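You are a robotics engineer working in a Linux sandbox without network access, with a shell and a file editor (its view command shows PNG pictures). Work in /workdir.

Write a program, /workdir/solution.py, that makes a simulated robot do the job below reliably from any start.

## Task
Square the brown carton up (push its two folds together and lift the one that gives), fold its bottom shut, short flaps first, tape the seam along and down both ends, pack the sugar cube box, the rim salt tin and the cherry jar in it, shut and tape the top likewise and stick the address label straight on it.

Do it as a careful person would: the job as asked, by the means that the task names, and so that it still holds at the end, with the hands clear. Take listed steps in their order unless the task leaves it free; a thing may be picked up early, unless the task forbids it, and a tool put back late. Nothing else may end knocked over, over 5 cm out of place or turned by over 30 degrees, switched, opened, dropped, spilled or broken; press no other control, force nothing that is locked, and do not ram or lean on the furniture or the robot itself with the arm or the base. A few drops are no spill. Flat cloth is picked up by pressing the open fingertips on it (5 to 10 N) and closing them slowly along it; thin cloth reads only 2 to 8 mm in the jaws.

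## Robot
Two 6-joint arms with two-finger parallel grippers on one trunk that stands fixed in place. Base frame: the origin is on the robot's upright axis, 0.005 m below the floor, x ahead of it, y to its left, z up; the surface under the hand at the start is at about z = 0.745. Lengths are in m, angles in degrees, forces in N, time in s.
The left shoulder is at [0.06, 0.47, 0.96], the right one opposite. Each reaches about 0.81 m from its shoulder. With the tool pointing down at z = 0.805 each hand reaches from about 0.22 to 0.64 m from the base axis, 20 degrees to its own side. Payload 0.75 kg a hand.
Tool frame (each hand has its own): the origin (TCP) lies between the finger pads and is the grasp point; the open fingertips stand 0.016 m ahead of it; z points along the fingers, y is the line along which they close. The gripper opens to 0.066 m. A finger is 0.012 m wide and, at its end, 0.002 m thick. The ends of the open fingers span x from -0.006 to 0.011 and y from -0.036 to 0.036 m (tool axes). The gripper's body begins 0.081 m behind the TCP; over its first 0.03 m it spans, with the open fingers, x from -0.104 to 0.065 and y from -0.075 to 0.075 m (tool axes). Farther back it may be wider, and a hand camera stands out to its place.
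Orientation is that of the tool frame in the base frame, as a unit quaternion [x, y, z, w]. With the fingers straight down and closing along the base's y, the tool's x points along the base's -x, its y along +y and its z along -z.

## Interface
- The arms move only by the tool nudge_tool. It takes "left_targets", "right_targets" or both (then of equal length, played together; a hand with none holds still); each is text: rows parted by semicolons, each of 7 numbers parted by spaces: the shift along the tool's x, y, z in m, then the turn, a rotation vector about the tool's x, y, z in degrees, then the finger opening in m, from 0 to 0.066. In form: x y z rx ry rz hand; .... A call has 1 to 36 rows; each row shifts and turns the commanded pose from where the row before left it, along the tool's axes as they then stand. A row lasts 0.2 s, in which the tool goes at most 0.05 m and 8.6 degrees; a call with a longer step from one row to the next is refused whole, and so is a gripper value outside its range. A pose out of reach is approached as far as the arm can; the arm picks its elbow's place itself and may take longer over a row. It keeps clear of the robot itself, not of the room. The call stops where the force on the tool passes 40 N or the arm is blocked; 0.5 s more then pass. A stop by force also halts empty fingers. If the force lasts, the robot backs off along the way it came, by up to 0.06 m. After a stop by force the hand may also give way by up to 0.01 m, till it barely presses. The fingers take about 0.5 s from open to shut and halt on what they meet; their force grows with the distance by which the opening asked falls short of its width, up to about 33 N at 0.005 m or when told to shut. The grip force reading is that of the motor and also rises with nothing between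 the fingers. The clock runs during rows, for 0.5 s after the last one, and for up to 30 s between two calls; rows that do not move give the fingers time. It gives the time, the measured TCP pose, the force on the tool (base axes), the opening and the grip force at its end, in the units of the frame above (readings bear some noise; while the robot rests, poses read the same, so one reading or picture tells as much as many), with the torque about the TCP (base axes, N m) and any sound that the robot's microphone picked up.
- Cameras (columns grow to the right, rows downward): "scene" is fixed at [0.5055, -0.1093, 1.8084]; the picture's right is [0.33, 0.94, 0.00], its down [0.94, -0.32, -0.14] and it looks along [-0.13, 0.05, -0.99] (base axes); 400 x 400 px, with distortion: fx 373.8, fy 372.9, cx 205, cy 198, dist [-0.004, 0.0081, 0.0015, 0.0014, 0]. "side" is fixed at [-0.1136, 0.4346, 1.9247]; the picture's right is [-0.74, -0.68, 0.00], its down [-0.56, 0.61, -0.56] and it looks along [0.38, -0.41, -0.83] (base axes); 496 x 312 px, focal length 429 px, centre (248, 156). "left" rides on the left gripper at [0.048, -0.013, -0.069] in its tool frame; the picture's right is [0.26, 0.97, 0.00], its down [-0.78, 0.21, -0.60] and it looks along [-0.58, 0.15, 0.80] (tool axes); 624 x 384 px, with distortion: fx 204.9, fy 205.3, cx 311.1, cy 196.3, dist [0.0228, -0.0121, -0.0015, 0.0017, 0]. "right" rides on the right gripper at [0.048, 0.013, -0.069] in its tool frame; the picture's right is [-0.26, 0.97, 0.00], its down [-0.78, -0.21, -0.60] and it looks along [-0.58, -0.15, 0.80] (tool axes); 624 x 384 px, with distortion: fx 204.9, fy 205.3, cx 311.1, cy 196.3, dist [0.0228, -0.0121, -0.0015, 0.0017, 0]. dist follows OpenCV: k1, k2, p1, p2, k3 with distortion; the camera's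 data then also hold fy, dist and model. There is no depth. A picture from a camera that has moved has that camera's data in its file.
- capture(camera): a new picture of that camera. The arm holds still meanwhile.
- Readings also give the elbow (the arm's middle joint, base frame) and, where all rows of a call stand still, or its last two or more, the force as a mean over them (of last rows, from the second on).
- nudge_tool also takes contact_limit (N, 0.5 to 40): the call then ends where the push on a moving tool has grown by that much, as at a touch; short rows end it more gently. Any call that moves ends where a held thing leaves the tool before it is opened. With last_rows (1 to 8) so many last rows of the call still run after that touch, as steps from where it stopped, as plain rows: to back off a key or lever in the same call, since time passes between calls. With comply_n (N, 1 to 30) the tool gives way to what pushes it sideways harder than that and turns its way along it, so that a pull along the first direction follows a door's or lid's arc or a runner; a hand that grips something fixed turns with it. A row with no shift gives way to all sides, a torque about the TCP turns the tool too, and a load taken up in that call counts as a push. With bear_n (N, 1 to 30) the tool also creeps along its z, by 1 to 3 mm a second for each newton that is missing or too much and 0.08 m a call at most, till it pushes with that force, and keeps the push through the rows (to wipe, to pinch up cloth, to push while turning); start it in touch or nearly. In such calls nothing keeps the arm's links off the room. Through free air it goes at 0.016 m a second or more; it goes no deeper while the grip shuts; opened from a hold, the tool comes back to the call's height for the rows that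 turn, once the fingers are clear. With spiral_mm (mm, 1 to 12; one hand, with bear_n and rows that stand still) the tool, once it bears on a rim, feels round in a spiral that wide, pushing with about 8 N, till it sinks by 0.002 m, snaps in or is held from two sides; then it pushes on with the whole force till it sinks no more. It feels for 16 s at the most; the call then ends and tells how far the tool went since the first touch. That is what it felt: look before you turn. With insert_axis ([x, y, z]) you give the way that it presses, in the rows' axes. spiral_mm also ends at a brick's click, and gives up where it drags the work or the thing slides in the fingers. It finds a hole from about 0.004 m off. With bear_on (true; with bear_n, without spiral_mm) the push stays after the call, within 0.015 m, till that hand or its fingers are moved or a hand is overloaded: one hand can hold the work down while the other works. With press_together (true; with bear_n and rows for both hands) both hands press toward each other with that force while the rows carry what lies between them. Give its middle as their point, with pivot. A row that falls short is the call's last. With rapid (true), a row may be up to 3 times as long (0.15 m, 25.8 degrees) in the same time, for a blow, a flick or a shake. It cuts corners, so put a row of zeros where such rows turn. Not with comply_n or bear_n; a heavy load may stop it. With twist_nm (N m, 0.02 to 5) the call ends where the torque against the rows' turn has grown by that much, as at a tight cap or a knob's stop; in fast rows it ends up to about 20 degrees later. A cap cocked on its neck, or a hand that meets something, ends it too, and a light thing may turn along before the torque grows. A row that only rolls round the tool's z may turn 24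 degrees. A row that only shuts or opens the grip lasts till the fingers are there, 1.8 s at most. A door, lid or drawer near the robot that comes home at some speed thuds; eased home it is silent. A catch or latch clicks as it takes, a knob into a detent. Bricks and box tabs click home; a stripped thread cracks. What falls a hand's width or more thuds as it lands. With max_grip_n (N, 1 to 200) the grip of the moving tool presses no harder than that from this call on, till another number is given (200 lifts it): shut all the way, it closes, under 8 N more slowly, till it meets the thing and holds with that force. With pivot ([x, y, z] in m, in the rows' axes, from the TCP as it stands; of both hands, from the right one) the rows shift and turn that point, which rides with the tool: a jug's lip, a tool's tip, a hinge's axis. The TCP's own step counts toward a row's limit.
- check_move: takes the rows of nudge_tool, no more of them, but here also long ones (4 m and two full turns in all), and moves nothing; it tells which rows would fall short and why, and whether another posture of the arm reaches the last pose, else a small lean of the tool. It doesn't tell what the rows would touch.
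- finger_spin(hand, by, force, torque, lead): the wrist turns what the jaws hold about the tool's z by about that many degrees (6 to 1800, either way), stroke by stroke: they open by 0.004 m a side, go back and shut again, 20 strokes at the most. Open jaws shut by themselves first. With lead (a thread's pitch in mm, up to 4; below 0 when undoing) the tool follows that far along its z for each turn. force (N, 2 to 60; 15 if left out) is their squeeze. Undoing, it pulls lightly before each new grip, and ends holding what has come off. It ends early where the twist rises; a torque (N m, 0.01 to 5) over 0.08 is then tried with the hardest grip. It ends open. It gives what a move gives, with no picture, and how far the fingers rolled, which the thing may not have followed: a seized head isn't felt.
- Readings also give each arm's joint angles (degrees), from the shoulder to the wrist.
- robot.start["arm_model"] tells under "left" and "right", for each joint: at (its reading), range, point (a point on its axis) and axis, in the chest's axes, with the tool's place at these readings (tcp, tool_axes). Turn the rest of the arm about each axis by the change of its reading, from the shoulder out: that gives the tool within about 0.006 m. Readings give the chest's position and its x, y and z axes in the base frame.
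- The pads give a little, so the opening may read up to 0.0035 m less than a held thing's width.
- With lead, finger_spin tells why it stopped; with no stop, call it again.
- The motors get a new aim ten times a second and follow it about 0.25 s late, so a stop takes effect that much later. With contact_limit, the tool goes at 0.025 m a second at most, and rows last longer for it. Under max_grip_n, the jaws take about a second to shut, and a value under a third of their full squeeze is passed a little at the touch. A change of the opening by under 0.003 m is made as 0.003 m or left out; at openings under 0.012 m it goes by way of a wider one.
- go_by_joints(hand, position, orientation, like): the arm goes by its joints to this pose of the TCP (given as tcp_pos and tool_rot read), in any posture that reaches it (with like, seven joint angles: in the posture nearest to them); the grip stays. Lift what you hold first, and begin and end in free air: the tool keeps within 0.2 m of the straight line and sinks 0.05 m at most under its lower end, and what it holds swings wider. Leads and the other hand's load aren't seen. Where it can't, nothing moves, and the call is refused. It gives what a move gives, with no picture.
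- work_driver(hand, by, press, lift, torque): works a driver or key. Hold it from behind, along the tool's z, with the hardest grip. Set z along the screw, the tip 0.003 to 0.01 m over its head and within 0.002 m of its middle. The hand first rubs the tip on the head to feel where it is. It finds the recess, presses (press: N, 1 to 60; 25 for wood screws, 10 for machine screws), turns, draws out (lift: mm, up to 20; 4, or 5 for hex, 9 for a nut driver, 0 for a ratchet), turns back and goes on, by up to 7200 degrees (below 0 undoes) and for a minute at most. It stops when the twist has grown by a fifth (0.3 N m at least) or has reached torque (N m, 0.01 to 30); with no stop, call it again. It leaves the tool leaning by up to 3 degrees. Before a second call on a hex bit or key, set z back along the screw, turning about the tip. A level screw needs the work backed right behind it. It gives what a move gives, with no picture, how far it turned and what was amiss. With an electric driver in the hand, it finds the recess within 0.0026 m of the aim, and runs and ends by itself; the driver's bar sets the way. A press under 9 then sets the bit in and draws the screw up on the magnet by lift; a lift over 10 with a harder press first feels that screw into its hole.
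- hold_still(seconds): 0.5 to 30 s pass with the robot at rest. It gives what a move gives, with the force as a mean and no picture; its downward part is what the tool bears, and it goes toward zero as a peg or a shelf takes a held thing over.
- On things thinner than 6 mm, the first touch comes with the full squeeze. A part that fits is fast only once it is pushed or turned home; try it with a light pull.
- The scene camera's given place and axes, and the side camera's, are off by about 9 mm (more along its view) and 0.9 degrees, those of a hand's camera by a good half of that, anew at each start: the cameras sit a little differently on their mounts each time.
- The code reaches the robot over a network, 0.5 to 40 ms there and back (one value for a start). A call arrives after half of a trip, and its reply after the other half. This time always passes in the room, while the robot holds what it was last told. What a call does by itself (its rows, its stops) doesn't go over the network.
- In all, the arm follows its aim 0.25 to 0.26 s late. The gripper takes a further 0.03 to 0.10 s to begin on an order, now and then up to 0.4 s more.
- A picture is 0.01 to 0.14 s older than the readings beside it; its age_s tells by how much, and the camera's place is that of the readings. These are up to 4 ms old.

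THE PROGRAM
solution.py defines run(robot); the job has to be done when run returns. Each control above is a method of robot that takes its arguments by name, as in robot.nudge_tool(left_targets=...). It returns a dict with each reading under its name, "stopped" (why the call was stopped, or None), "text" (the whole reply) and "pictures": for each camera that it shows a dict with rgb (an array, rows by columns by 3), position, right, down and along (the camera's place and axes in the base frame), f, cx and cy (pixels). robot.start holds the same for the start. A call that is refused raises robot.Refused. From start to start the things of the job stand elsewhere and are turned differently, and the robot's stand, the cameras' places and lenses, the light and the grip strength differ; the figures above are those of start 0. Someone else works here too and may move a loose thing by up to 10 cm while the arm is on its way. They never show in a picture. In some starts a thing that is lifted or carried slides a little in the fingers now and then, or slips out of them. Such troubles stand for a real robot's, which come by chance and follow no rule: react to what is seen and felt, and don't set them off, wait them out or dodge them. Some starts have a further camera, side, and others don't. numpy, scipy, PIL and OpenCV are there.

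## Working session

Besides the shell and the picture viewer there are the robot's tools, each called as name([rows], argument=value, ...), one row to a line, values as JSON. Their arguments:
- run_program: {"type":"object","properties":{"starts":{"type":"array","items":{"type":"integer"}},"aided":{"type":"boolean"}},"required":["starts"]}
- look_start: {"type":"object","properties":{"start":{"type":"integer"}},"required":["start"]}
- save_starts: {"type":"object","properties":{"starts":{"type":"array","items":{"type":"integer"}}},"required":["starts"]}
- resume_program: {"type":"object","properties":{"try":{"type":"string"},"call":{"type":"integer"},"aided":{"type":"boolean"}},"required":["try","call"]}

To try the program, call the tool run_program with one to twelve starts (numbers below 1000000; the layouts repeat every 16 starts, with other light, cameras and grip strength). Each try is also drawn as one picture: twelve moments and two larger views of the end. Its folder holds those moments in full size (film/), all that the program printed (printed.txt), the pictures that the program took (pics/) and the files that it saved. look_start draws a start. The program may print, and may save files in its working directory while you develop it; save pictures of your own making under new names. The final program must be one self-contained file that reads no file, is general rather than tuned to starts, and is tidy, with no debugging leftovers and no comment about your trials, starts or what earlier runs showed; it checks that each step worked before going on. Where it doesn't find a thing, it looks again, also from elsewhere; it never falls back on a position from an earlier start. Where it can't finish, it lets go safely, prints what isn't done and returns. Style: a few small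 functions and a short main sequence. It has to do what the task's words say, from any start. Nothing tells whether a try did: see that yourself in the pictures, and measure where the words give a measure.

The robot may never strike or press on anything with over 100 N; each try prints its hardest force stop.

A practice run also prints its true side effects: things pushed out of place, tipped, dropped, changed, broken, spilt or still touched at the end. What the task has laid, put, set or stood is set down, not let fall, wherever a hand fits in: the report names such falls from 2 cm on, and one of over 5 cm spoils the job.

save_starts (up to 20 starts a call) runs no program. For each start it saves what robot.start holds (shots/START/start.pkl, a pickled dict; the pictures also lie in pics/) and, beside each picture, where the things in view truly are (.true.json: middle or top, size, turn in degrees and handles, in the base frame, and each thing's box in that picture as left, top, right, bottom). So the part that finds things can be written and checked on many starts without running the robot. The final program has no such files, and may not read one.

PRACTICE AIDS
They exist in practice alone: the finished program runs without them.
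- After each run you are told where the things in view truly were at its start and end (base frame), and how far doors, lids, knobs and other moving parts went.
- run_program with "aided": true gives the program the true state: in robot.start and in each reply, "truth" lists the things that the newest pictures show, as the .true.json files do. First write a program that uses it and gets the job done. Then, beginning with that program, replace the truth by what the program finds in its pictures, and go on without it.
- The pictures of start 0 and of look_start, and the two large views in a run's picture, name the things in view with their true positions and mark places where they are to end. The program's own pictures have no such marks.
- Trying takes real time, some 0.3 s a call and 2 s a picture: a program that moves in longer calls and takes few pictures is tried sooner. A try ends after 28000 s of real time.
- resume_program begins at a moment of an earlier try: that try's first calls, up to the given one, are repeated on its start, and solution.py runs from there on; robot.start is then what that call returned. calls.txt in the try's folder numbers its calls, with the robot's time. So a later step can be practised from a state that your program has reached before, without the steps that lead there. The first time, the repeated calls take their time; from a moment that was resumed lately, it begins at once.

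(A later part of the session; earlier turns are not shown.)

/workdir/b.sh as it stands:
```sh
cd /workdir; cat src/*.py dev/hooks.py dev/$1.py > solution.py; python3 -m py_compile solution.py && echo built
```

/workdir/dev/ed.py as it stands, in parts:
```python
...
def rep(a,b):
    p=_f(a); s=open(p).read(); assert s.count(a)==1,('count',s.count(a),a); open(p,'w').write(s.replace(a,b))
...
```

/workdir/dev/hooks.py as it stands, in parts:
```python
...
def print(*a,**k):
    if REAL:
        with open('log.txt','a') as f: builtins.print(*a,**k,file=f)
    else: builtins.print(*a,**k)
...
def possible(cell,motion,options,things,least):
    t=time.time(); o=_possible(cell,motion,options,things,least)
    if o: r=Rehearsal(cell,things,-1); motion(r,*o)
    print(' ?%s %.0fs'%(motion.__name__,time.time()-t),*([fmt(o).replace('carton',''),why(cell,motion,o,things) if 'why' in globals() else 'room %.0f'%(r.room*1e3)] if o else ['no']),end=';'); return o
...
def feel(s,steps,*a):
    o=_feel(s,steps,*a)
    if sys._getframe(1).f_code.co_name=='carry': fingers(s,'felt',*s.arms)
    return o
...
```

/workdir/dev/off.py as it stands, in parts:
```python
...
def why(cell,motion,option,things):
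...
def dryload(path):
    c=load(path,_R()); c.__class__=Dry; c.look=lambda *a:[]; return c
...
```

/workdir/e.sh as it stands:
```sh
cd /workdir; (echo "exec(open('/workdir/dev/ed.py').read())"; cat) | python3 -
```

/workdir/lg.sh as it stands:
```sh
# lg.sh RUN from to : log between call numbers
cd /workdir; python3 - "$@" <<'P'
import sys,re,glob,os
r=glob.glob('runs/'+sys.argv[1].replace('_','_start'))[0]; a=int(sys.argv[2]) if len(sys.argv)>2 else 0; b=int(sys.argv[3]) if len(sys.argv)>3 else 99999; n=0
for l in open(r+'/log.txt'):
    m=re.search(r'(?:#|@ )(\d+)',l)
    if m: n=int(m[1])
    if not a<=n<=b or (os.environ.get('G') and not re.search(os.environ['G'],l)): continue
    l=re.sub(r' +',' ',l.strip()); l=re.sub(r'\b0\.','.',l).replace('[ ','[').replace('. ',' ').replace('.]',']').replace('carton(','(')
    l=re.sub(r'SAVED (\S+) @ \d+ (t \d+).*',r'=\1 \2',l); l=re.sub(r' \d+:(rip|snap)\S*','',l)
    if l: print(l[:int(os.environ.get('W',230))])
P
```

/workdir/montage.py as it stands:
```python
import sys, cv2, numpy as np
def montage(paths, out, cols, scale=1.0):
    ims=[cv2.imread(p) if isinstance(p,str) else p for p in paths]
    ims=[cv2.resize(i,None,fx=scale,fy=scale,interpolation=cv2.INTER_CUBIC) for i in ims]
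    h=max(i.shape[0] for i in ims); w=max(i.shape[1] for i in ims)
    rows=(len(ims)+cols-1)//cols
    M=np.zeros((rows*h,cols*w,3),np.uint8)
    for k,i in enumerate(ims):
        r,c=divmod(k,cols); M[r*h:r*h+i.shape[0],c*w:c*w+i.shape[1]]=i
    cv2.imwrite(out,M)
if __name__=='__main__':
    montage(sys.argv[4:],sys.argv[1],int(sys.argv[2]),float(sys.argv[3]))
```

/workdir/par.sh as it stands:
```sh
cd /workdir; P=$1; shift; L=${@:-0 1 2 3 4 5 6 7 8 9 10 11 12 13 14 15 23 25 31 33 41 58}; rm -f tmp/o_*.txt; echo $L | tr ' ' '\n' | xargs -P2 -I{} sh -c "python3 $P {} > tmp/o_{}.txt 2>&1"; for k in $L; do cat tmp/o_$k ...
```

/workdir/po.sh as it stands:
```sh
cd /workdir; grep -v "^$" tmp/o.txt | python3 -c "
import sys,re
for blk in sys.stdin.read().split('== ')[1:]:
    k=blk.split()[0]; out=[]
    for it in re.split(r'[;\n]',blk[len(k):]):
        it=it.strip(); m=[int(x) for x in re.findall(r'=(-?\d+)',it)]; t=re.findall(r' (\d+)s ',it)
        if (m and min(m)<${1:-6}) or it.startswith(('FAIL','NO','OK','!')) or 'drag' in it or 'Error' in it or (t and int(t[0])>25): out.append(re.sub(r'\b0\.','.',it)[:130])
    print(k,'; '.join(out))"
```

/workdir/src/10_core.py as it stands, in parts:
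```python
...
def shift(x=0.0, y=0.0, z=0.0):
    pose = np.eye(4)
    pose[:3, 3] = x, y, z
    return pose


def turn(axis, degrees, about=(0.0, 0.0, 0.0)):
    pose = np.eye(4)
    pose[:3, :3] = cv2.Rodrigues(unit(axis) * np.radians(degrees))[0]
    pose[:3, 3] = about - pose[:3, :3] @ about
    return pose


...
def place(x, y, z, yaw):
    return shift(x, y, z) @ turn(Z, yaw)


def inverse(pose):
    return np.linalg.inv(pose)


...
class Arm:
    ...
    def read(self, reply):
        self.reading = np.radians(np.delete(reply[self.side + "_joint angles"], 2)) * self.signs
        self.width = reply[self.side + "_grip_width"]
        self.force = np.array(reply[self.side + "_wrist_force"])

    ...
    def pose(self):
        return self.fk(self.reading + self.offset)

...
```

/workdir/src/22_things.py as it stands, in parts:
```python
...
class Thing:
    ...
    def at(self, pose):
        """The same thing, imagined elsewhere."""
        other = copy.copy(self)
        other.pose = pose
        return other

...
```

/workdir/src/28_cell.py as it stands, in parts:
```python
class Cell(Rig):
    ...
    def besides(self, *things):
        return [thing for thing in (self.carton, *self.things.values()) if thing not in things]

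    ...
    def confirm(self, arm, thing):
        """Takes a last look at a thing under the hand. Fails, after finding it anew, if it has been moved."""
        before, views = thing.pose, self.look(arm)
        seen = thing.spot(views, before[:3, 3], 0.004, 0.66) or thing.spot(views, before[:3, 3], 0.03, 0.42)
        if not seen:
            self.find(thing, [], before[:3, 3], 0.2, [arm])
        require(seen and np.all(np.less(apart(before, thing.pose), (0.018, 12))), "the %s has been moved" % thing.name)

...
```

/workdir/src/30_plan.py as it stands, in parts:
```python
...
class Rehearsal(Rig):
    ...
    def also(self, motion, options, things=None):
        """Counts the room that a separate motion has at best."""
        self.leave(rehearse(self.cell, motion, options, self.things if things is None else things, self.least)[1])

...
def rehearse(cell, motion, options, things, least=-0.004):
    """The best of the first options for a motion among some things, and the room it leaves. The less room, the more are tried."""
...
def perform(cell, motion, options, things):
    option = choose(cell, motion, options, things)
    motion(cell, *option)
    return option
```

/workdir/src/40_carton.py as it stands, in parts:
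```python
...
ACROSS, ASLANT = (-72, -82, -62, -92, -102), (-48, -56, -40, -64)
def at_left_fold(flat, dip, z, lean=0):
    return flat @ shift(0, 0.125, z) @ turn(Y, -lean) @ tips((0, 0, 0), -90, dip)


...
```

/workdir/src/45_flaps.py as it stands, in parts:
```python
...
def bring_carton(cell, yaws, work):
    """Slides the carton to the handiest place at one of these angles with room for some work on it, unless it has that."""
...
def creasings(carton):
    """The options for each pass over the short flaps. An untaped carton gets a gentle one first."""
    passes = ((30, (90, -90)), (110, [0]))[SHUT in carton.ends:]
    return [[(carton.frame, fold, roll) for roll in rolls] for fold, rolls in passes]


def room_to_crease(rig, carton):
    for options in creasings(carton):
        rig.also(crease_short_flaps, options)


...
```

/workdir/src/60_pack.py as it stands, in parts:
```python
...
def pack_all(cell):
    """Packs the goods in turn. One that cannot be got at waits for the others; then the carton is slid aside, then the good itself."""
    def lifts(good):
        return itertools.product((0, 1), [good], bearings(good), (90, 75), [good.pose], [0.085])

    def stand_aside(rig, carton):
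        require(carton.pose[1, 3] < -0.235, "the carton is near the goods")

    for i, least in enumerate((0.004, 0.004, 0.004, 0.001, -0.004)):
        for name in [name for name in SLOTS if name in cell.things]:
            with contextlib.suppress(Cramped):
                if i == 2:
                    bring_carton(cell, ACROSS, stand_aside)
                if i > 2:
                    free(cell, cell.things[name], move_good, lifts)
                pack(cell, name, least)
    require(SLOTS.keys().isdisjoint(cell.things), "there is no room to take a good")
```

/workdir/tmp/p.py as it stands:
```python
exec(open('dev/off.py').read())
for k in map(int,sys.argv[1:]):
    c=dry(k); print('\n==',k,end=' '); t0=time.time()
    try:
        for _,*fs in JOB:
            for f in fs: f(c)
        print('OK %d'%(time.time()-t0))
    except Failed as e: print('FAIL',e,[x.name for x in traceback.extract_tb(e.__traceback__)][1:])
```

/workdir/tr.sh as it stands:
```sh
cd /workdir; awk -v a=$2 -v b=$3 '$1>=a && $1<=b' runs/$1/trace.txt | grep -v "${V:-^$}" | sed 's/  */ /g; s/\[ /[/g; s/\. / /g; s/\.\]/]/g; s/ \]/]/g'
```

```bash
cd /workdir && grep -o "touch . [-0-9.]*" runs/114_start21/log.txt | tr '\n' ' '; sh tr.sh 114_start21 84 99 | cut -c1-75 | grep -v "feel r"; sh tr.sh 114_start21 60 71 | grep -v "feel r" | cut -c1-135 | tail -6
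cat > tmp/q.py <<'E'
exec(open('dev/off.py').read())
c=dryload('114_start28/loc204'); K=c.carton
for p in (0,1):
  print('pass',p)
  for x,y in ((.38,-.18),(.40,-.205),(.42,-.18),(.36,-.2),(.38,-.14)):
    s=''
    for yaw in range(-98,-57,4):
        k=K.at(place(x,y,K.pose[2,3],yaw))
        try: s+='%4d'%(rehearse(c,crease_short_flaps,creasings(k)[p],[],-1)[1]*1e3)
        except Failed: s+='   x'
    print(x,y,s)
for o in creasings(K)[0]+creasings(K)[1]: print(why(c,crease_short_flaps,o,c.besides(K)))
E
python3 tmp/q.py
```

```text
touch l -0.5 touch r 0.4 touch l 4.1 touch r 0.4 touch l -2.7 touch r -0.0 touch l -2.9 touch r -0.3 84 descend l[433 -45 790] e[3.9 -1 4] f[-16 22 2] w18.1 r[420 -454 791] e[1
85 meet_folds l[432 -44 771] e[2.8 0.2 3.1] f[-7 9 5] w18.1 r[418 -454 770]
86 feel l[432 -43 767] e[2.2 1 1.3] f[-14 20 5] w18.1
87 feel l[432 -43 764] e[2.3 0.8 1.3] f[-14 19 5] w18.1
88 feel l[434 -45 765] e[4.2 -1.7 4.4] f[-7 11 6] w18.1
89 feel l[433 -45 764] e[4.1 -1.7 5.9] f[-7 11 5] w18.1
97 meet_folds r[419 -440 767] e[-0.1 0.3 0.4] f[12 -2 -8] w65.9
98 feel l[436 -48 764] e[2.5 -1.7 4.1] f[-16 23 4] w18.1 r[419 -439 768] e[
99 feel l[437 -49 764] e[3.3 -1.7 4.6] f[-13 21 4] w18.1 r[419 -437 768] e[
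66 meet_folds r[464 -454 767] e[1.5 0.5 0.3] f[15 -2 -8] w65.9
67 feel l[446 -65 760] e[2.1 -1.7 2.7] f[-10 18 5] w6.7 r[462 -453 767] e[0.5 0.5 0.4] f[16 -3 -8] w65.9
68 feel l[446 -65 760] e[2.5 -0.7 2] f[-13 26 6] w6.7 r[463 -453 768] e[0.8 -0.5 1.1] f[12 -3 -7] w65.9
69 feel l[447 -65 759] e[2.8 0.1 1.8] f[-12 26 5] w6.7 r[463 -453 767] e[1.4 -1.2 1] f[13 -4 -7] w65.9
70 slide_flat l[377 -54 758] e[3.5 0.5 0.4] f[0 1 -6] w6.7 r[409 -441 767] e[1.8 -1.1 0.3] f[15 -3 -8] w65.9
71 slide_flat r[411 -456 772] e[1.8 -0 1.3] f[-3 0 -10] w65.9
pass 0
0.38 -0.18   15  15  15  15  15  11  15  15  15  15  15
0.4 -0.205   15  15  15  15  15  15  15  15   7   3  15
0.42 -0.18   15  15  15  15  15  15  15  15  15   7  12
0.36 -0.2   15  15  15  15  15  15  15  15  10  15  15
0.38 -0.14   15  15  15  15  15  15  14  15  15  15  15
pass 1
0.38 -0.18    x  12  15  15  15   8  15   1-196-196  15
0.4 -0.205    x   x   x   x   x   2   7   8-231-230  12
0.42 -0.18    x   x   x   x   9  12   1  15   x-213-213
0.36 -0.2    x   3  15  15  11   0  15-205-204-205  15
0.38 -0.14   15  15  15  15  15  15   5   7-174-173   5
the right arm does not reach=-1000

the left arm does not reach=-1000
```

```bash
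cd /workdir && sh e.sh <<'E'
rep('''20, 0.007 * lever)''','''20, 0.001 + 0.015 * lever ** 2)''')
rep('''    rig.feel({left: -0.001 * start[:3, 1], right: 0.001 * start[:3, 1]}, 14, 0.003)
    start = start @ shift(y=(inverse(start) @ (left.aim - at_left_fold(start, dip, 0, lean)))[1, 3])
''','''    rig.feel({left: -1e-6 * start[:3, 1], right: 0.002 * start[:3, 1]}, 14, 0.003)
''')
rep('''def room_to_crease(rig, carton):
    for options in creasings(carton):
        rig.also(crease_short_flaps, options)
''','''def room_to_crease(rig, carton):
    """Counts the room for creasing a carton that may come to stand a little turned."""
    for yaw in (4, -4):
        for options in creasings(carton.at(carton.pose @ turn(Z, yaw)))[::-1]:
            rig.also(crease_short_flaps, options)
''')
rep('''    for i in range(len(creasings(cell.carton))):
        carton = bring_carton(cell, ACROSS, room_to_crease)
        perform(''','''    carton = cell.carton
    for i in range(len(creasings(carton))):
        if not possible(cell, crease_short_flaps, creasings(carton)[i], cell.besides(carton), -0.001):
            bring_carton(cell, ACROSS, room_to_crease)
        perform(''')
rep('''ACROSS, ASLANT = (-72, -82, -62, -92, -102)''','''ACROSS, ASLANT = (-82, -74, -90, -66, -98)''')
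E
time sh par.sh tmp/p.py > tmp/o.txt; sh po.sh -1 | sed 's/NO move_it[^;]*; //g; s/remove 0s .drag[^;]*/drag/g' | cut -c1-260
```

```text
0 OK 80
1 drag; OK 43
2 OK 16
3 OK 59
4 OK 30
5 OK 18
6 ?stand_it_up 43s no; OK 69
7 OK 22
8 drag; OK 55
9 OK 25
10 drag; OK 93
11 OK 21
12 OK 46
13 OK 31
14 ?stand_it_up 46s no; drag; OK 88
15 OK 27
23 OK 97
25 OK 13
31 ?stand_it_up 44s no; OK 60
33 OK 17
41 ?stand_it_up 44s no; OK 67
58 OK 34
real	8m50.599s
user	16m55.254s
sys	0m2.093s
```

```bash
cd /workdir && sh b.sh rr && rm -rf tmp/src_c13 && cp -r src tmp/src_c13
```

```text
built
```

run_program(starts=[0,6,14,23,28,9,15,7,41,37], aided=true)

```text
start 0: the program ran to its end; ended at 1319 s after 738 calls; force stops 0; side effects: gift cherries was dropped, not set down; cherry jar was let fall 11 cm into its place; picture: runs/115_start0/film.png
truly, at the start (base frame, m): brown carton middle [0.407, -0.194, 0.746], turned -92.0 degrees; sugar cube box middle [0.505, -0.037, 0.762], turned -11.0 degrees; brown carton inside top [0.357, -0.192, 0.833], turned -92.0 degrees; rim salt tin middle [0.382, 0.242, 0.762], turned -99.0 degrees; cherry jar middle [0.388, -0.016, 0.775], turned -57.0 degrees; address label middle [0.491, 0.12, 0.82], turned -92.0 degrees; label feeder middle [0.517, 0.12, 0.782], turned -92.0 degrees; brown carton left bottom flap middle [0.314, -0.155, 0.753], turned to 0.0 degrees (shut 90.0, open 0.0); brown carton left wall middle [0.408, -0.159, 0.753], turned to 2.0 degrees (shut 90.0, open 0.0); brown carton front bottom flap middle [0.308, -0.19, 0.746], turned to 0.0 degrees (shut 90.0, open 0.0); brown carton back bottom flap middle [0.301, -0.36, 0.756], turned to 0.0 degrees (shut 90.0, open 0.0); brown carton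 back wall middle [0.4, -0.364, 0.756], turned to 178.0 degrees (shut 90.0, open 0.0); brown carton left top flap middle [0.503, -0.163, 0.753], turned to 0.0 degrees (shut 90.0, open 0.0); brown carton front top flap middle [0.506, -0.199, 0.746], turned to 0.0 degrees (shut 90.0, open 0.0); brown carton back top flap middle [0.498, -0.368, 0.756], turned to 0.0 degrees (shut 90.0, open 0.0)
truly, at the end (base frame, m): brown carton middle [0.473, -0.204, 0.802], turned -83.0 degrees; sugar cube box middle [0.39, -0.223, 0.768], turned 97.0 degrees; brown carton inside top [0.387, -0.214, 0.752], turned -83.0 degrees; rim salt tin middle [0.383, -0.14, 0.769], turned 37.0 degrees; cherry jar middle [0.286, 0.03, 0.768], turned -5.0 degrees; address label middle [0.491, 0.12, 0.82], turned -92.0 degrees; brown carton right top flap middle [0.4, -0.332, 0.897], turned to -0.0 degrees (shut 90.0, open 0.0); brown carton back top flap middle [0.301, -0.218, 0.901], turned to 1.0 degrees (shut 90.0, open 0.0); brown carton right wall middle [0.4, -0.332, 0.802], turned to 92.0 degrees (shut 90.0, open 0.0)
truly, parts that move: brown carton left bottom flap turns from 90 (shut) to 0 (open) degrees: 0 at the start, 0 to 109.4 on the way, 89.9 at the end; brown carton left wall turns from 90 (shut) to 0 (open) degrees: 2 at the start, 2 to 135 on the way, 92 at the end; brown carton front bottom flap turns from 90 (shut) to 0 (open) degrees: 0 at the start, 0 to 90.3 on the way, 90.1 at the end; brown carton back bottom flap turns from 90 (shut) to 0 (open) degrees: 0 at the start, -0.2 to 90.3 on the way, 90.1 at the end; brown carton back wall turns from 90 (shut) to 0 (open) degrees: 178 at the start, 45 to 178 on the way, 88 at the end; brown carton left top flap turns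 from 90 (shut) to 0 (open) degrees: 0 at the start, 0 to 0 on the way, 0 at the end; brown carton front top flap turns from 90 (shut) to 0 (open) degrees: 0 at the start, -0.2 to 1.7 on the way, -0.2 at the end; brown carton back top flap turns from 90 (shut) to 0 (open) degrees: 0 at the start, 0 to 1 on the way, 1 at the end

start 6: the program ran to its end; ended at 1094 s after 612 calls; force stops 0; side effects: none; picture: runs/115_start6/film.png
truly, at the start (base frame, m): brown carton middle [0.332, -0.089, 0.746], turned -99.0 degrees; sugar cube box middle [0.272, 0.153, 0.761], turned -134.0 degrees; brown carton inside top [0.283, -0.082, 0.833], turned -99.0 degrees; rim salt tin middle [0.368, 0.335, 0.761], turned 2.0 degrees; cherry jar middle [0.362, 0.087, 0.774], turned 25.0 degrees; address label middle [0.496, 0.126, 0.82], turned -114.0 degrees; brown carton left wall middle [0.338, -0.055, 0.753], turned to 2.0 degrees (shut 90.0, open 0.0); brown carton left top flap middle [0.431, -0.069, 0.753], turned to 0.0 degrees (shut 90.0, open 0.0); brown carton front top flap middle [0.43, -0.105, 0.746], turned to 0.0 degrees (shut 90.0, open 0.0); brown carton left bottom flap middle [0.244, -0.04, 0.753], turned to 0.0 degrees (shut 90.0, open 0.0); brown carton front bottom flap middle [0.235, -0.074, 0.746], turned to 0.0 degrees (shut 90.0, open 0.0); label feeder middle [0.519, 0.116, 0.782], turned -114.0 degrees; brown carton back wall middle [0.306, -0.257, 0.756], turned to 178.0 degrees (shut 90.0, open 0.0); brown carton back top flap middle [0.404, -0.272, 0.756], turned to 0.0 degrees (shut 90.0, open 0.0); brown carton back bottom flap middle [0.208, -0.242, 0.756], turned to 0.0 degrees (shut 90.0, open 0.0); leaflet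 middle [0.622, -0.214, 0.877], turned -96.0 degrees
truly, at the end (base frame, m): brown carton middle [0.419, -0.172, 0.802], turned -82.0 degrees; sugar cube box middle [0.334, -0.185, 0.769], turned 98.0 degrees; brown carton inside top [0.333, -0.184, 0.752], turned -82.0 degrees; rim salt tin middle [0.291, 0.069, 0.761], turned 1.0 degrees; cherry jar middle [0.362, 0.087, 0.774], turned 25.0 degrees; address label middle [0.496, 0.126, 0.82], turned -114.0 degrees; brown carton right top flap middle [0.35, -0.302, 0.897], turned to -0.0 degrees (shut 90.0, open 0.0); brown carton back top flap middle [0.247, -0.191, 0.901], turned to 1.3 degrees (shut 90.0, open 0.0); brown carton right wall middle [0.35, -0.302, 0.802], turned to 92.0 degrees (shut 90.0, open 0.0); brown carton front top flap middle [0.419, -0.172, 0.901], turned to -0.2 degrees (shut 90.0, open 0.0)
truly, parts that move: brown carton left wall turns from 90 (shut) to 0 (open) degrees: 2 at the start, 2 to 135 on the way, 92 at the end; brown carton left top flap turns from 90 (shut) to 0 (open) degrees: 0 at the start, 0 to 0 on the way, -0 at the end; brown carton front top flap turns from 90 (shut) to 0 (open) degrees: 0 at the start, -0.2 to 2 on the way, -0.2 at the end; brown carton left bottom flap turns from 90 (shut) to 0 (open) degrees: 0 at the start, 0 to 108.3 on the way, 89.9 at the end; brown carton front bottom flap turns from 90 (shut) to 0 (open) degrees: 0 at the start, -0.1 to 90.3 on the way, 90.1 at the end; brown carton back wall turns from 90 (shut) to 0 (open) degrees: 178 at the start, 45 to 178 on the way, 88 at the end; brown carton back top flap turns from 90 (shut) to 0 (open) degrees: 0 at the start, -0.4 to 1.4 on the way, 1.3 at the end; brown carton back bottom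 flap turns from 90 (shut) to 0 (open) degrees: 0 at the start, 0 to 90.3 on the way, 90.1 at the end

start 14: the program ran to its end; ended at 1543 s after 821 calls; force stops 0; side effects: none; picture: runs/115_start14/film.png
truly, at the start (base frame, m): brown carton middle [0.339, -0.093, 0.738], turned -91.0 degrees; sugar cube box middle [0.24, 0.155, 0.753], turned -91.0 degrees; brown carton inside top [0.289, -0.092, 0.824], turned -91.0 degrees; rim salt tin middle [0.388, 0.073, 0.753], turned -108.0 degrees; cherry jar middle [0.471, 0.057, 0.766], turned 162.0 degrees; address label middle [0.451, 0.179, 0.811], turned -91.0 degrees; label feeder middle [0.477, 0.179, 0.773], turned -91.0 degrees; brown carton left wall middle [0.34, -0.058, 0.744], turned to 2.0 degrees (shut 90.0, open 0.0); brown carton left bottom flap middle [0.245, -0.055, 0.744], turned to 0.0 degrees (shut 90.0, open 0.0); brown carton front bottom flap middle [0.24, -0.09, 0.738], turned to 0.0 degrees (shut 90.0, open 0.0); brown carton left top flap middle [0.435, -0.06, 0.744], turned to 0.0 degrees (shut 90.0, open 0.0); brown carton back bottom flap middle [0.236, -0.26, 0.747], turned to 0.0 degrees (shut 90.0, open 0.0); brown carton front top flap middle [0.438, -0.095, 0.738], turned to 0.0 degrees (shut 90.0, open 0.0); brown carton back wall middle [0.334, -0.263, 0.747], turned to 178.0 degrees (shut 90.0, open 0.0); brown carton right bottom flap middle [0.239, -0.295, 0.741], turned to -0.0 degrees (shut 90.0, open 0.0); brown carton right wall middle [0.334, -0.298, 0.741], turned to 2.0 degrees (shut 90.0, open 0.0)
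truly, at the end (base frame, m): brown carton middle [0.461, -0.147, 0.793], turned -52.0 degrees; address label middle [0.414, -0.163, 0.851], turned -141.0 degrees; brown carton back top flap middle [0.355, -0.223, 0.849], turned to 90.1 degrees (shut 90.0, open 0.0); red tape gun middle [0.345, -0.53, 0.765], turned 9.0 degrees; brown carton right top flap middle [0.441, -0.259, 0.845], turned to 89.9 degrees (shut 90.0, open 0.0); brown carton back wall middle [0.321, -0.25, 0.793], turned to 88.2 degrees (shut 90.0, open 0.0); brown carton right wall middle [0.466, -0.294, 0.793], turned to 91.8 degrees (shut 90.0, open 0.0)
truly, parts that move: brown carton left wall turns from 90 (shut) to 0 (open) degrees: 2 at the start, 2 to 135 on the way, 91.8 at the end; brown carton left bottom flap turns from 90 (shut) to 0 (open) degrees: 0 at the start, 0 to 108 on the way, 89.7 at the end; brown carton front bottom flap turns from 90 (shut) to 0 (open) degrees: 0 at the start, -0.3 to 90.3 on the way, 90 at the end; brown carton left top flap turns from 90 (shut) to 0 (open) degrees: 0 at the start, 0 to 108.2 on the way, 89.9 at the end; brown carton back bottom flap turns from 90 (shut) to 0 (open) degrees: 0 at the start, -0.5 to 90.3 on the way, 90 at the end; brown carton front top flap turns from 90 (shut) to 0 (open) degrees: 0 at the start, -0.4 to 90.3 on the way, 90.2 at the end; brown carton back wall turns from 90 (shut) to 0 (open) degrees: 178 at the start, 45 to 178 on the way, 88.2 at the end; brown carton right bottom flap turns from 90 (shut) to 0 (open) degrees: -0 at the start, -0 to 104.5 on the way, 89.7 at the end

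start 23: the program ran to its end; ended at 1178 s after 579 calls; force stops 0; side effects: none; picture: runs/115_start23/film.png
truly, at the start (base frame, m): brown carton middle [0.26, -0.151, 0.741], turned -95.0 degrees; sugar cube box middle [0.337, 0.034, 0.756], turned 32.0 degrees; brown carton inside top [0.211, -0.146, 0.828], turned -95.0 degrees; rim salt tin middle [0.329, 0.149, 0.756], turned 19.0 degrees; cherry jar middle [0.441, -0.05, 0.769], turned -137.0 degrees; address label middle [0.537, 0.08, 0.814], turned -132.0 degrees; label feeder middle [0.556, 0.062, 0.777], turned -132.0 degrees; brown carton left top flap middle [0.358, -0.125, 0.748], turned to 0.0 degrees (shut 90.0, open 0.0); brown carton left wall middle [0.264, -0.116, 0.748], turned to 2.0 degrees (shut 90.0, open 0.0); brown carton front top flap middle [0.359, -0.16, 0.741], turned to 0.0 degrees (shut 90.0, open 0.0); brown carton left bottom flap middle [0.169, -0.107, 0.748], turned to 0.0 degrees (shut 90.0, open 0.0); brown carton back top flap middle [0.343, -0.329, 0.751], turned to 0.0 degrees (shut 90.0, open 0.0); brown carton front bottom flap middle [0.162, -0.142, 0.741], turned to 0.0 degrees (shut 90.0, open 0.0); brown carton back wall middle [0.244, -0.32, 0.751], turned to 178.0 degrees (shut 90.0, open 0.0); brown carton back bottom flap middle [0.146, -0.311, 0.751], turned to 0.0 degrees (shut 90.0, open 0.0)
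truly, at the end (base frame, m): brown carton middle [0.499, -0.184, 0.797], turned -90.0 degrees; sugar cube box middle [0.413, -0.186, 0.763], turned -91.0 degrees; brown carton inside top [0.412, -0.184, 0.747], turned -90.0 degrees; rim salt tin middle [0.417, -0.099, 0.764], turned 46.0 degrees; cherry jar middle [0.56, -0.079, 0.769], turned -139.0 degrees; address label middle [0.537, 0.08, 0.814], turned -132.0 degrees; brown carton right top flap middle [0.412, -0.303, 0.892], turned to -0.0 degrees (shut 90.0, open 0.0); brown carton back top flap middle [0.326, -0.178, 0.896], turned to 0.9 degrees (shut 90.0, open 0.0); brown carton right wall middle [0.412, -0.303, 0.797], turned to 92.1 degrees (shut 90.0, open 0.0); brown carton front top flap middle [0.499, -0.184, 0.896], turned to 0.3 degrees (shut 90.0, open 0.0)
truly, parts that move: brown carton left top flap turns from 90 (shut) to 0 (open) degrees: 0 at the start, 0 to 0 on the way, 0 at the end; brown carton left wall turns from 90 (shut) to 0 (open) degrees: 2 at the start, 2 to 135 on the way, 92.1 at the end; brown carton front top flap turns from 90 (shut) to 0 (open) degrees: 0 at the start, 0 to 1.6 on the way, 0.3 at the end; brown carton left bottom flap turns from 90 (shut) to 0 (open) degrees: 0 at the start, 0 to 107 on the way, 89.9 at the end; brown carton back top flap turns from 90 (shut) to 0 (open) degrees: 0 at the start, -0.2 to 1 on the way, 0.9 at the end; brown carton front bottom flap turns from 90 (shut) to 0 (open) degrees: 0 at the start, 0 to 90.3 on the way, 90.1 at the end; brown carton back wall turns from 90 (shut) to 0 (open) degrees: 178 at the start, 45 to 178 on the way, 87.9 at the end; brown carton back bottom flap turns from 90 (shut) to 0 (open) degrees: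 0 at the start, -0.1 to 90.3 on the way, 90.1 at the end

start 28: the program ran to its end; ended at 1235 s after 605 calls; force stops 0; side effects: none; picture: runs/115_start28/film.png
truly, at the start (base frame, m): brown carton middle [0.382, -0.264, 0.742], turned -102.0 degrees; sugar cube box middle [0.381, 0.129, 0.757], turned -148.0 degrees; brown carton inside top [0.334, -0.254, 0.828], turned -102.0 degrees; rim salt tin middle [0.513, 0.12, 0.757], turned 7.0 degrees; cherry jar middle [0.453, 0.032, 0.77], turned 77.0 degrees; address label middle [0.54, -0.016, 0.815], turned -102.0 degrees; brown carton left wall middle [0.389, -0.23, 0.749], turned to 2.0 degrees (shut 90.0, open 0.0); brown carton left bottom flap middle [0.296, -0.211, 0.749], turned to 0.0 degrees (shut 90.0, open 0.0); brown carton front bottom flap middle [0.285, -0.244, 0.742], turned to 0.0 degrees (shut 90.0, open 0.0); brown carton back wall middle [0.348, -0.431, 0.752], turned to 178.0 degrees (shut 90.0, open 0.0); brown carton back bottom flap middle [0.251, -0.411, 0.752], turned to 0.0 degrees (shut 90.0, open 0.0); brown carton left top flap middle [0.482, -0.249, 0.749], turned to 0.0 degrees (shut 90.0, open 0.0); brown carton front top flap middle [0.479, -0.284, 0.742], turned to 0.0 degrees (shut 90.0, open 0.0); brown carton back top flap middle [0.445, -0.451, 0.752], turned to 0.0 degrees (shut 90.0, open 0.0); label feeder middle [0.566, -0.021, 0.777], turned -102.0 degrees
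truly, at the end (base frame, m): brown carton middle [0.477, -0.182, 0.797], turned -90.0 degrees; sugar cube box middle [0.393, -0.182, 0.764], turned -90.0 degrees; brown carton inside top [0.391, -0.181, 0.748], turned -90.0 degrees; rim salt tin middle [0.396, -0.1, 0.764], turned 86.0 degrees; cherry jar middle [0.393, -0.26, 0.777], turned -17.0 degrees; address label middle [0.545, -0.002, 0.815], turned -107.0 degrees; brown carton right top flap middle [0.391, -0.264, 0.874], turned to 55.3 degrees (shut 90.0, open 0.0); brown carton back top flap middle [0.304, -0.174, 0.896], turned to 0.7 degrees (shut 90.0, open 0.0); brown carton right wall middle [0.39, -0.3, 0.797], turned to 92.0 degrees (shut 90.0, open 0.0); brown carton front top flap middle [0.477, -0.182, 0.896], turned to -0.0 degrees (shut 90.0, open 0.0)
truly, parts that move: brown carton left wall turns from 90 (shut) to 0 (open) degrees: 2 at the start, 2 to 135 on the way, 92 at the end; brown carton left bottom flap turns from 90 (shut) to 0 (open) degrees: 0 at the start, 0 to 111.5 on the way, 89.8 at the end; brown carton front bottom flap turns from 90 (shut) to 0 (open) degrees: 0 at the start, 0 to 90.3 on the way, 90.1 at the end; brown carton back wall turns from 90 (shut) to 0 (open) degrees: 178 at the start, 45 to 178 on the way, 88 at the end; brown carton back bottom flap turns from 90 (shut) to 0 (open) degrees: 0 at the start, -0.1 to 90.3 on the way, 90.1 at the end; brown carton left top flap turns from 90 (shut) to 0 (open) degrees: 0 at the start, 0 to 108.7 on the way, 56.1 at the end; brown carton front top flap turns from 90 (shut) to 0 (open) degrees: 0 at the start, 0 to 2.1 on the way, -0 at the end; brown carton back top flap turns from 90 (shut) to 0 (open) degrees: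 0 at the start, -0.2 to 1.5 on the way, 0.7 at the end

start 9: the program ran to its end; ended at 1426 s after 744 calls; force stops 0; side effects: none; picture: runs/115_start9/film.png
truly, at the start (base frame, m): brown carton middle [0.25, -0.17, 0.741], turned -92.0 degrees; sugar cube box middle [0.351, 0.035, 0.756], turned -36.0 degrees; brown carton inside top [0.201, -0.169, 0.828], turned -92.0 degrees; rim salt tin middle [0.323, 0.247, 0.756], turned 69.0 degrees; cherry jar middle [0.349, 0.159, 0.769], turned 45.0 degrees; address label middle [0.489, 0.055, 0.814], turned -91.0 degrees; label feeder middle [0.515, 0.055, 0.777], turned -91.0 degrees; brown carton left top flap middle [0.346, -0.138, 0.748], turned to 0.0 degrees (shut 90.0, open 0.0); brown carton left wall middle [0.251, -0.135, 0.748], turned to 2.0 degrees (shut 90.0, open 0.0); brown carton front top flap middle [0.349, -0.173, 0.741], turned to 0.0 degrees (shut 90.0, open 0.0); brown carton left bottom flap middle [0.156, -0.133, 0.748], turned to 0.0 degrees (shut 90.0, open 0.0); brown carton back top flap middle [0.344, -0.343, 0.751], turned to 0.0 degrees (shut 90.0, open 0.0); brown carton back wall middle [0.245, -0.34, 0.751], turned to 178.0 degrees (shut 90.0, open 0.0); brown carton front bottom flap middle [0.151, -0.168, 0.741], turned to 0.0 degrees (shut 90.0, open 0.0); brown carton back bottom flap middle [0.147, -0.337, 0.751], turned to 0.0 degrees (shut 90.0, open 0.0)
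truly, at the end (base frame, m): brown carton middle [0.46, -0.154, 0.796], turned -55.0 degrees; address label middle [0.413, -0.171, 0.854], turned -143.0 degrees; brown carton right top flap middle [0.435, -0.266, 0.848], turned to 90.0 degrees (shut 90.0, open 0.0); brown carton back top flap middle [0.351, -0.226, 0.852], turned to 90.1 degrees (shut 90.0, open 0.0); brown carton back wall middle [0.316, -0.251, 0.796], turned to 88.5 degrees (shut 90.0, open 0.0); red tape gun middle [0.319, -0.63, 0.768], turned -12.0 degrees; brown carton right wall middle [0.459, -0.302, 0.796], turned to 91.5 degrees (shut 90.0, open 0.0); brown carton front top flap middle [0.425, -0.179, 0.852], turned to 90.2 degrees (shut 90.0, open 0.0)
truly, parts that move: brown carton left top flap turns from 90 (shut) to 0 (open) degrees: 0 at the start, 0 to 108.7 on the way, 90 at the end; brown carton left wall turns from 90 (shut) to 0 (open) degrees: 2 at the start, 2 to 135 on the way, 91.5 at the end; brown carton front top flap turns from 90 (shut) to 0 (open) degrees: 0 at the start, -0.2 to 90.3 on the way, 90.2 at the end; brown carton left bottom flap turns from 90 (shut) to 0 (open) degrees: 0 at the start, 0 to 105.6 on the way, 89.8 at the end; brown carton back top flap turns from 90 (shut) to 0 (open) degrees: 0 at the start, 0 to 90.3 on the way, 90.1 at the end; brown carton back wall turns from 90 (shut) to 0 (open) degrees: 178 at the start, 45 to 178 on the way, 88.5 at the end; brown carton front bottom flap turns from 90 (shut) to 0 (open) degrees: 0 at the start, 0 to 90.3 on the way, 90 at the end; brown carton back bottom flap turns from 90 (shut) to 0 (open) degrees: 0 at the start, -0.1 to 90.3 on the way, 90 at the end

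start 15: the program ran to its end; ended at 1678 s after 895 calls; force stops 0; side effects: none; picture: runs/115_start15/film.png
truly, at the start (base frame, m): brown carton middle [0.3, -0.109, 0.733], turned -97.0 degrees; sugar cube box middle [0.459, 0.177, 0.748], turned 112.0 degrees; brown carton inside top [0.251, -0.103, 0.819], turned -97.0 degrees; rim salt tin middle [0.473, 0.035, 0.748], turned -62.0 degrees; cherry jar middle [0.317, 0.14, 0.761], turned 146.0 degrees; address label middle [0.563, 0.171, 0.806], turned -109.0 degrees; brown carton left wall middle [0.305, -0.074, 0.74], turned to 2.0 degrees (shut 90.0, open 0.0); label feeder middle [0.588, 0.162, 0.768], turned -109.0 degrees; brown carton left top flap middle [0.399, -0.086, 0.74], turned to 0.0 degrees (shut 90.0, open 0.0); brown carton front top flap middle [0.398, -0.121, 0.733], turned to 0.0 degrees (shut 90.0, open 0.0); brown carton back wall middle [0.28, -0.278, 0.742], turned to 178.0 degrees (shut 90.0, open 0.0); brown carton left bottom flap middle [0.21, -0.063, 0.74], turned to 0.0 degrees (shut 90.0, open 0.0); brown carton front bottom flap middle [0.202, -0.097, 0.733], turned to 0.0 degrees (shut 90.0, open 0.0); brown carton back top flap middle [0.378, -0.29, 0.742], turned to 0.0 degrees (shut 90.0, open 0.0); brown carton back bottom flap middle [0.182, -0.266, 0.742], turned to 0.0 degrees (shut 90.0, open 0.0)
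truly, at the end (base frame, m): brown carton middle [0.468, -0.15, 0.788], turned -53.0 degrees; address label middle [0.422, -0.164, 0.846], turned -143.0 degrees; brown carton back top flap middle [0.359, -0.223, 0.844], turned to 90.1 degrees (shut 90.0, open 0.0); brown carton right top flap middle [0.444, -0.262, 0.84], turned to 90.0 degrees (shut 90.0, open 0.0); red tape gun middle [0.359, -0.517, 0.76], turned -5.0 degrees; brown carton back wall middle [0.325, -0.249, 0.788], turned to 88.1 degrees (shut 90.0, open 0.0); brown carton right wall middle [0.469, -0.298, 0.788], turned to 91.9 degrees (shut 90.0, open 0.0)
truly, parts that move: brown carton left wall turns from 90 (shut) to 0 (open) degrees: 2 at the start, 2 to 135 on the way, 91.9 at the end; brown carton left top flap turns from 90 (shut) to 0 (open) degrees: 0 at the start, 0 to 108.4 on the way, 90 at the end; brown carton front top flap turns from 90 (shut) to 0 (open) degrees: 0 at the start, -1.1 to 90.3 on the way, 90.2 at the end; brown carton back wall turns from 90 (shut) to 0 (open) degrees: 178 at the start, 45 to 178 on the way, 88.1 at the end; brown carton left bottom flap turns from 90 (shut) to 0 (open) degrees: 0 at the start, 0 to 107.5 on the way, 89.7 at the end; brown carton front bottom flap turns from 90 (shut) to 0 (open) degrees: 0 at the start, -0.1 to 90.3 on the way, 90 at the end; brown carton back top flap turns from 90 (shut) to 0 (open) degrees: 0 at the start, 0 to 90.3 on the way, 90.1 at the end; brown carton back bottom flap turns from 90 (shut) to 0 (open) degrees: 0 at the start, -0.1 to 90.3 on the way, 90 at the end

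start 7: the program ran to its end; ended at 882 s after 504 calls; force stops 0; side effects: gift sugar on the floor; gift sugar was dropped, not set down; sugar cube box was let fall 71 cm into its place; picture: runs/115_start7/film.png
truly, at the start (base frame, m): brown carton middle [0.382, -0.078, 0.748], turned -95.0 degrees; sugar cube box middle [0.458, 0.107, 0.763], turned 32.0 degrees; brown carton inside top [0.332, -0.073, 0.835], turned -95.0 degrees; rim salt tin middle [0.45, 0.222, 0.763], turned 19.0 degrees; cherry jar middle [0.562, 0.022, 0.776], turned -137.0 degrees; address label middle [0.658, 0.152, 0.821], turned -132.0 degrees; brown carton back wall middle [0.366, -0.247, 0.758], turned to 178.0 degrees (shut 90.0, open 0.0); brown carton left wall middle [0.385, -0.043, 0.755], turned to 2.0 degrees (shut 90.0, open 0.0); brown carton front top flap middle [0.48, -0.087, 0.748], turned to 0.0 degrees (shut 90.0, open 0.0); brown carton back top flap middle [0.464, -0.257, 0.758], turned to 0.0 degrees (shut 90.0, open 0.0); brown carton left top flap middle [0.479, -0.052, 0.755], turned to 0.0 degrees (shut 90.0, open 0.0); brown carton front bottom flap middle [0.283, -0.069, 0.748], turned to 0.0 degrees (shut 90.0, open 0.0); brown carton back bottom flap middle [0.267, -0.238, 0.758], turned to 0.0 degrees (shut 90.0, open 0.0); brown carton left bottom flap middle [0.29, -0.034, 0.755], turned to 0.0 degrees (shut 90.0, open 0.0); label feeder middle [0.678, 0.135, 0.784], turned -132.0 degrees; leaflet middle [0.763, -0.361, 0.879], turned -106.0 degrees
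truly, at the end (base frame, m): brown carton middle [0.474, -0.172, 0.804], turned -82.0 degrees; sugar cube box middle [0.284, 0.096, 0.023], turned 122.0 degrees; brown carton inside top [0.388, -0.184, 0.754], turned -82.0 degrees; rim salt tin middle [0.45, 0.222, 0.763], turned 19.0 degrees; cherry jar middle [0.562, 0.022, 0.776], turned -137.0 degrees; address label middle [0.658, 0.152, 0.821], turned -132.0 degrees; brown carton right top flap middle [0.405, -0.302, 0.899], turned to 0.0 degrees (shut 90.0, open 0.0); brown carton back top flap middle [0.302, -0.19, 0.903], turned to 1.4 degrees (shut 90.0, open 0.0); brown carton right wall middle [0.404, -0.302, 0.804], turned to 92.0 degrees (shut 90.0, open 0.0)
truly, parts that move: brown carton back wall turns from 90 (shut) to 0 (open) degrees: 178 at the start, 45 to 178 on the way, 88 at the end; brown carton left wall turns from 90 (shut) to 0 (open) degrees: 2 at the start, 2 to 135 on the way, 92 at the end; brown carton front top flap turns from 90 (shut) to 0 (open) degrees: 0 at the start, -0.1 to 1.9 on the way, -0.1 at the end; brown carton back top flap turns from 90 (shut) to 0 (open) degrees: 0 at the start, -0.2 to 1.5 on the way, 1.4 at the end; brown carton left top flap turns from 90 (shut) to 0 (open) degrees: 0 at the start, 0 to 0 on the way, -0 at the end; brown carton front bottom flap turns from 90 (shut) to 0 (open) degrees: 0 at the start, -0.1 to 90.3 on the way, 90.1 at the end; brown carton back bottom flap turns from 90 (shut) to 0 (open) degrees: 0 at the start, -0.3 to 90.3 on the way, 90.1 at the end; brown carton left bottom flap turns from 90 (shut) to 0 (open) degrees: 0 at the start, 0 to 103.3 on the way, 89.9 at the end

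start 41: the program ran to its end; ended at 997 s after 554 calls; force stops 0; side effects: none; picture: runs/115_start41/film.png
truly, at the start (base frame, m): brown carton middle [0.292, -0.227, 0.733], turned -92.0 degrees; sugar cube box middle [0.393, -0.022, 0.748], turned -36.0 degrees; brown carton inside top [0.243, -0.226, 0.82], turned -92.0 degrees; rim salt tin middle [0.365, 0.19, 0.748], turned 69.0 degrees; cherry jar middle [0.391, 0.102, 0.761], turned 45.0 degrees; address label middle [0.531, -0.002, 0.806], turned -91.0 degrees; brown carton left top flap middle [0.388, -0.195, 0.74], turned to 0.0 degrees (shut 90.0, open 0.0); brown carton front top flap middle [0.391, -0.23, 0.733], turned to 0.0 degrees (shut 90.0, open 0.0); brown carton left wall middle [0.293, -0.192, 0.74], turned to 2.0 degrees (shut 90.0, open 0.0); brown carton back top flap middle [0.386, -0.4, 0.743], turned to 0.0 degrees (shut 90.0, open 0.0); brown carton back wall middle [0.287, -0.397, 0.743], turned to 178.0 degrees (shut 90.0, open 0.0); brown carton left bottom flap middle [0.198, -0.189, 0.74], turned to 0.0 degrees (shut 90.0, open 0.0); brown carton front bottom flap middle [0.193, -0.224, 0.733], turned to 0.0 degrees (shut 90.0, open 0.0); brown carton back bottom flap middle [0.189, -0.394, 0.743], turned to 0.0 degrees (shut 90.0, open 0.0); label feeder middle [0.557, -0.002, 0.769], turned -91.0 degrees; leaflet middle [0.731, -0.31, 0.864], turned -96.0 degrees
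truly, at the end (base frame, m): brown carton middle [0.469, -0.199, 0.788], turned -84.0 degrees; sugar cube box middle [0.291, 0.065, 0.748], turned 88.0 degrees; brown carton inside top [0.383, -0.209, 0.739], turned -84.0 degrees; rim salt tin middle [0.365, 0.19, 0.748], turned 69.0 degrees; cherry jar middle [0.391, 0.102, 0.761], turned 45.0 degrees; address label middle [0.531, -0.002, 0.806], turned -91.0 degrees; brown carton right top flap middle [0.397, -0.327, 0.883], turned to -0.0 degrees (shut 90.0, open 0.0); leaflet middle [0.731, -0.31, 0.864], turned -96.0 degrees; brown carton front top flap middle [0.469, -0.199, 0.887], turned to -0.0 degrees (shut 90.0, open 0.0)
truly, parts that move: brown carton left top flap turns from 90 (shut) to 0 (open) degrees: 0 at the start, 0 to 0 on the way, 0 at the end; brown carton front top flap turns from 90 (shut) to 0 (open) degrees: 0 at the start, 0 to 2.1 on the way, -0 at the end; brown carton left wall turns from 90 (shut) to 0 (open) degrees: 2 at the start, 2 to 135 on the way, 92 at the end; brown carton back top flap turns from 90 (shut) to 0 (open) degrees: 0 at the start, -0.1 to 1.3 on the way, 1.3 at the end; brown carton back wall turns from 90 (shut) to 0 (open) degrees: 178 at the start, 45 to 178 on the way, 88 at the end; brown carton left bottom flap turns from 90 (shut) to 0 (open) degrees: 0 at the start, 0 to 105.1 on the way, 89.9 at the end; brown carton front bottom flap turns from 90 (shut) to 0 (open) degrees: 0 at the start, 0 to 90.3 on the way, 90.1 at the end; brown carton back bottom flap turns from 90 (shut) to 0 (open) degrees: 0 at the start, 0 to 90.3 on the way, 90.1 at the end

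start 37: the program ran to its end; ended at 1607 s after 920 calls; force stops 2, the hardest at 40 N; side effects: none; picture: runs/115_start37/film.png
truly, at the start (base frame, m): brown carton middle [0.485, -0.222, 0.733], turned -89.0 degrees; sugar cube box middle [0.289, -0.013, 0.748], turned -69.0 degrees; brown carton inside top [0.436, -0.223, 0.82], turned -89.0 degrees; rim salt tin middle [0.437, 0.182, 0.748], turned 88.0 degrees; cherry jar middle [0.337, 0.171, 0.761], turned -63.0 degrees; address label middle [0.566, 0.072, 0.806], turned -69.0 degrees; brown carton left bottom flap middle [0.389, -0.189, 0.74], turned to 0.0 degrees (shut 90.0, open 0.0); label feeder middle [0.59, 0.082, 0.769], turned -69.0 degrees; brown carton front bottom flap middle [0.386, -0.224, 0.733], turned to 0.0 degrees (shut 90.0, open 0.0); brown carton left wall middle [0.484, -0.187, 0.74], turned to 2.0 degrees (shut 90.0, open 0.0); brown carton back bottom flap middle [0.39, -0.394, 0.743], turned to 0.0 degrees (shut 90.0, open 0.0); brown carton left top flap middle [0.579, -0.185, 0.74], turned to 0.0 degrees (shut 90.0, open 0.0); brown carton right bottom flap middle [0.395, -0.429, 0.736], turned to -0.0 degrees (shut 90.0, open 0.0); brown carton back wall middle [0.489, -0.392, 0.743], turned to 178.0 degrees (shut 90.0, open 0.0)
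truly, at the end (base frame, m): brown carton middle [0.459, -0.155, 0.789], turned -55.0 degrees; address label middle [0.417, -0.171, 0.846], turned -145.0 degrees; brown carton back top flap middle [0.349, -0.225, 0.844], turned to 90.1 degrees (shut 90.0, open 0.0); brown carton right top flap middle [0.432, -0.266, 0.841], turned to 89.9 degrees (shut 90.0, open 0.0); brown carton back wall middle [0.313, -0.25, 0.789], turned to 88.1 degrees (shut 90.0, open 0.0)
truly, parts that move: brown carton left bottom flap turns from 90 (shut) to 0 (open) degrees: 0 at the start, 0 to 109.9 on the way, 89.7 at the end; brown carton front bottom flap turns from 90 (shut) to 0 (open) degrees: 0 at the start, -0.1 to 90.3 on the way, 90 at the end; brown carton left wall turns from 90 (shut) to 0 (open) degrees: 2 at the start, 2 to 135 on the way, 91.9 at the end; brown carton back bottom flap turns from 90 (shut) to 0 (open) degrees: 0 at the start, 0 to 90.3 on the way, 90 at the end; brown carton left top flap turns from 90 (shut) to 0 (open) degrees: 0 at the start, 0 to 106.2 on the way, 89.9 at the end; brown carton right bottom flap turns from 90 (shut) to 0 (open) degrees: -0 at the start, -0 to 104.4 on the way, 89.7 at the end; brown carton back wall turns from 90 (shut) to 0 (open) degrees: 178 at the start, 45 to 178 on the way, 88.1 at the end; brown carton right wall turns from 90 (shut) to 0 (open) degrees: 2 at the start, 2 to 135 on the way, 91.9 at the end
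```

```bash
cd /workdir; for s in 0 6 23 28 7 41 14 9 15 37; do echo -n "$s: "; sed -n '/SAVED turn_upright/,$p' runs/115_start$s/log.txt | grep -o "FAILED[^[]*\|SAVED [a-z_]*[0-9]*\|#[0-9]* nudge_tool.\{60\}" | sed 's/SAVED //; s/FAILED //; s/nudge_tool stopped in //; s/ has been//; s/there is //; s/the //g' | tr '\n' ' ' | cut -c1-330; echo; done; W=210 sh lg.sh 115_7 335 420 | sed 's/err .*//' | head -12
```

```text
0: turn_upright484 #565 row 7 (right hand): held thing left tool something has slipped out of fingers  fail568 cherry jar moved  fail600 cherry jar moved  fail632 cherry jar is not to be seen  fail678 cherry jar is not to be seen  fail724 

6: turn_upright394 hand does not hold rim salt tin  fail470 rim salt tin moved  fail502 rim salt tin moved  fail534 rim salt tin moved  fail566 rim salt tin moved  fail598 

23: turn_upright442 no room to take a good  fail493 no room to take a good  fail511 no room to take a good  fail529 no room to take a good  fail547 no room to take a good  fail565 

28: turn_upright385 pack_all500 crease517 no room to work on carton  fail518 no room to work on carton  fail536 no room to work on carton  fail554 no room to work on carton  fail572 no room to work on carton  fail590 

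7: turn_upright355 sugar cube box moved  fail390 sugar cube box moved  fail415 sugar cube box moved  fail440 sugar cube box moved  fail465 sugar cube box moved  fail490 

41: turn_upright388 hand does not hold sugar cube box  fail418 sugar cube box moved  fail443 sugar cube box moved  fail468 hand does not hold sugar cube box  fail514 hand does not hold sugar cube box  fail541 

14: turn_upright448 pack_all583 crease600 place_for_taping632 shut666 tape725 label794 return_gun806 

9: turn_upright391 pack_all507 crease524 place_for_taping554 shut588 tape648 label717 return_gun729 

15: turn_upright432 rim salt tin moved  fail440 hand does not hold rim salt tin  fail487 rim salt tin moved  fail519 sugar cube box moved  fail614 pack_all657 crease674 place_for_taping707 shut741 tape800 label869 return_gun881 

37: turn_upright522 sugar cube box moved  fail530 hand does not hold sugar cube box  fail557 pack_all690 crease707 place_for_taping737 shut771 #784 row 4 (right hand): force on tool passed #822 row 9 (right hand): held thing left tool something has slipped out of fingers  fail825 tape836 label905 return_gun905 

#339 felt roll 0 th 92 l[-125 4 -34] f25 r[123 -7 -35 123 15 -35] f20 lag 6
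#342 felt roll 0 th 92 l[-125 4 -34] f18 r[123 -6 -35 122 15 -35] f17 lag 8
#345 carried roll -180 th 92 l[-125 9 -26] f23 r[122  -38 122 22 -38] f17 lag 7
#355 LOC (.385 -.180 -82) moved (-.000 .006 2) skew 2 hits [199] 
shows .07
=turn_upright355 t 667
?move_good 0s no; plan move_it_away 1s room 11 [(.300 .090 90)]
plan remove 0s room 11 [move_good 0 box(.455 .107 31) 0 90 (.300 .090 90) .085]
spot box .86 (.453 .108 31) [-5 1] -1
#370 nudge_tool None heard: thud, thud
#371 left box [6 16 -740] yaw 32 w 59.9 65.5 370:thud
plan move_good 0s room 12 [1 box(.300 .090 90) 0 76 (.385 -.181 -82) .23]
```

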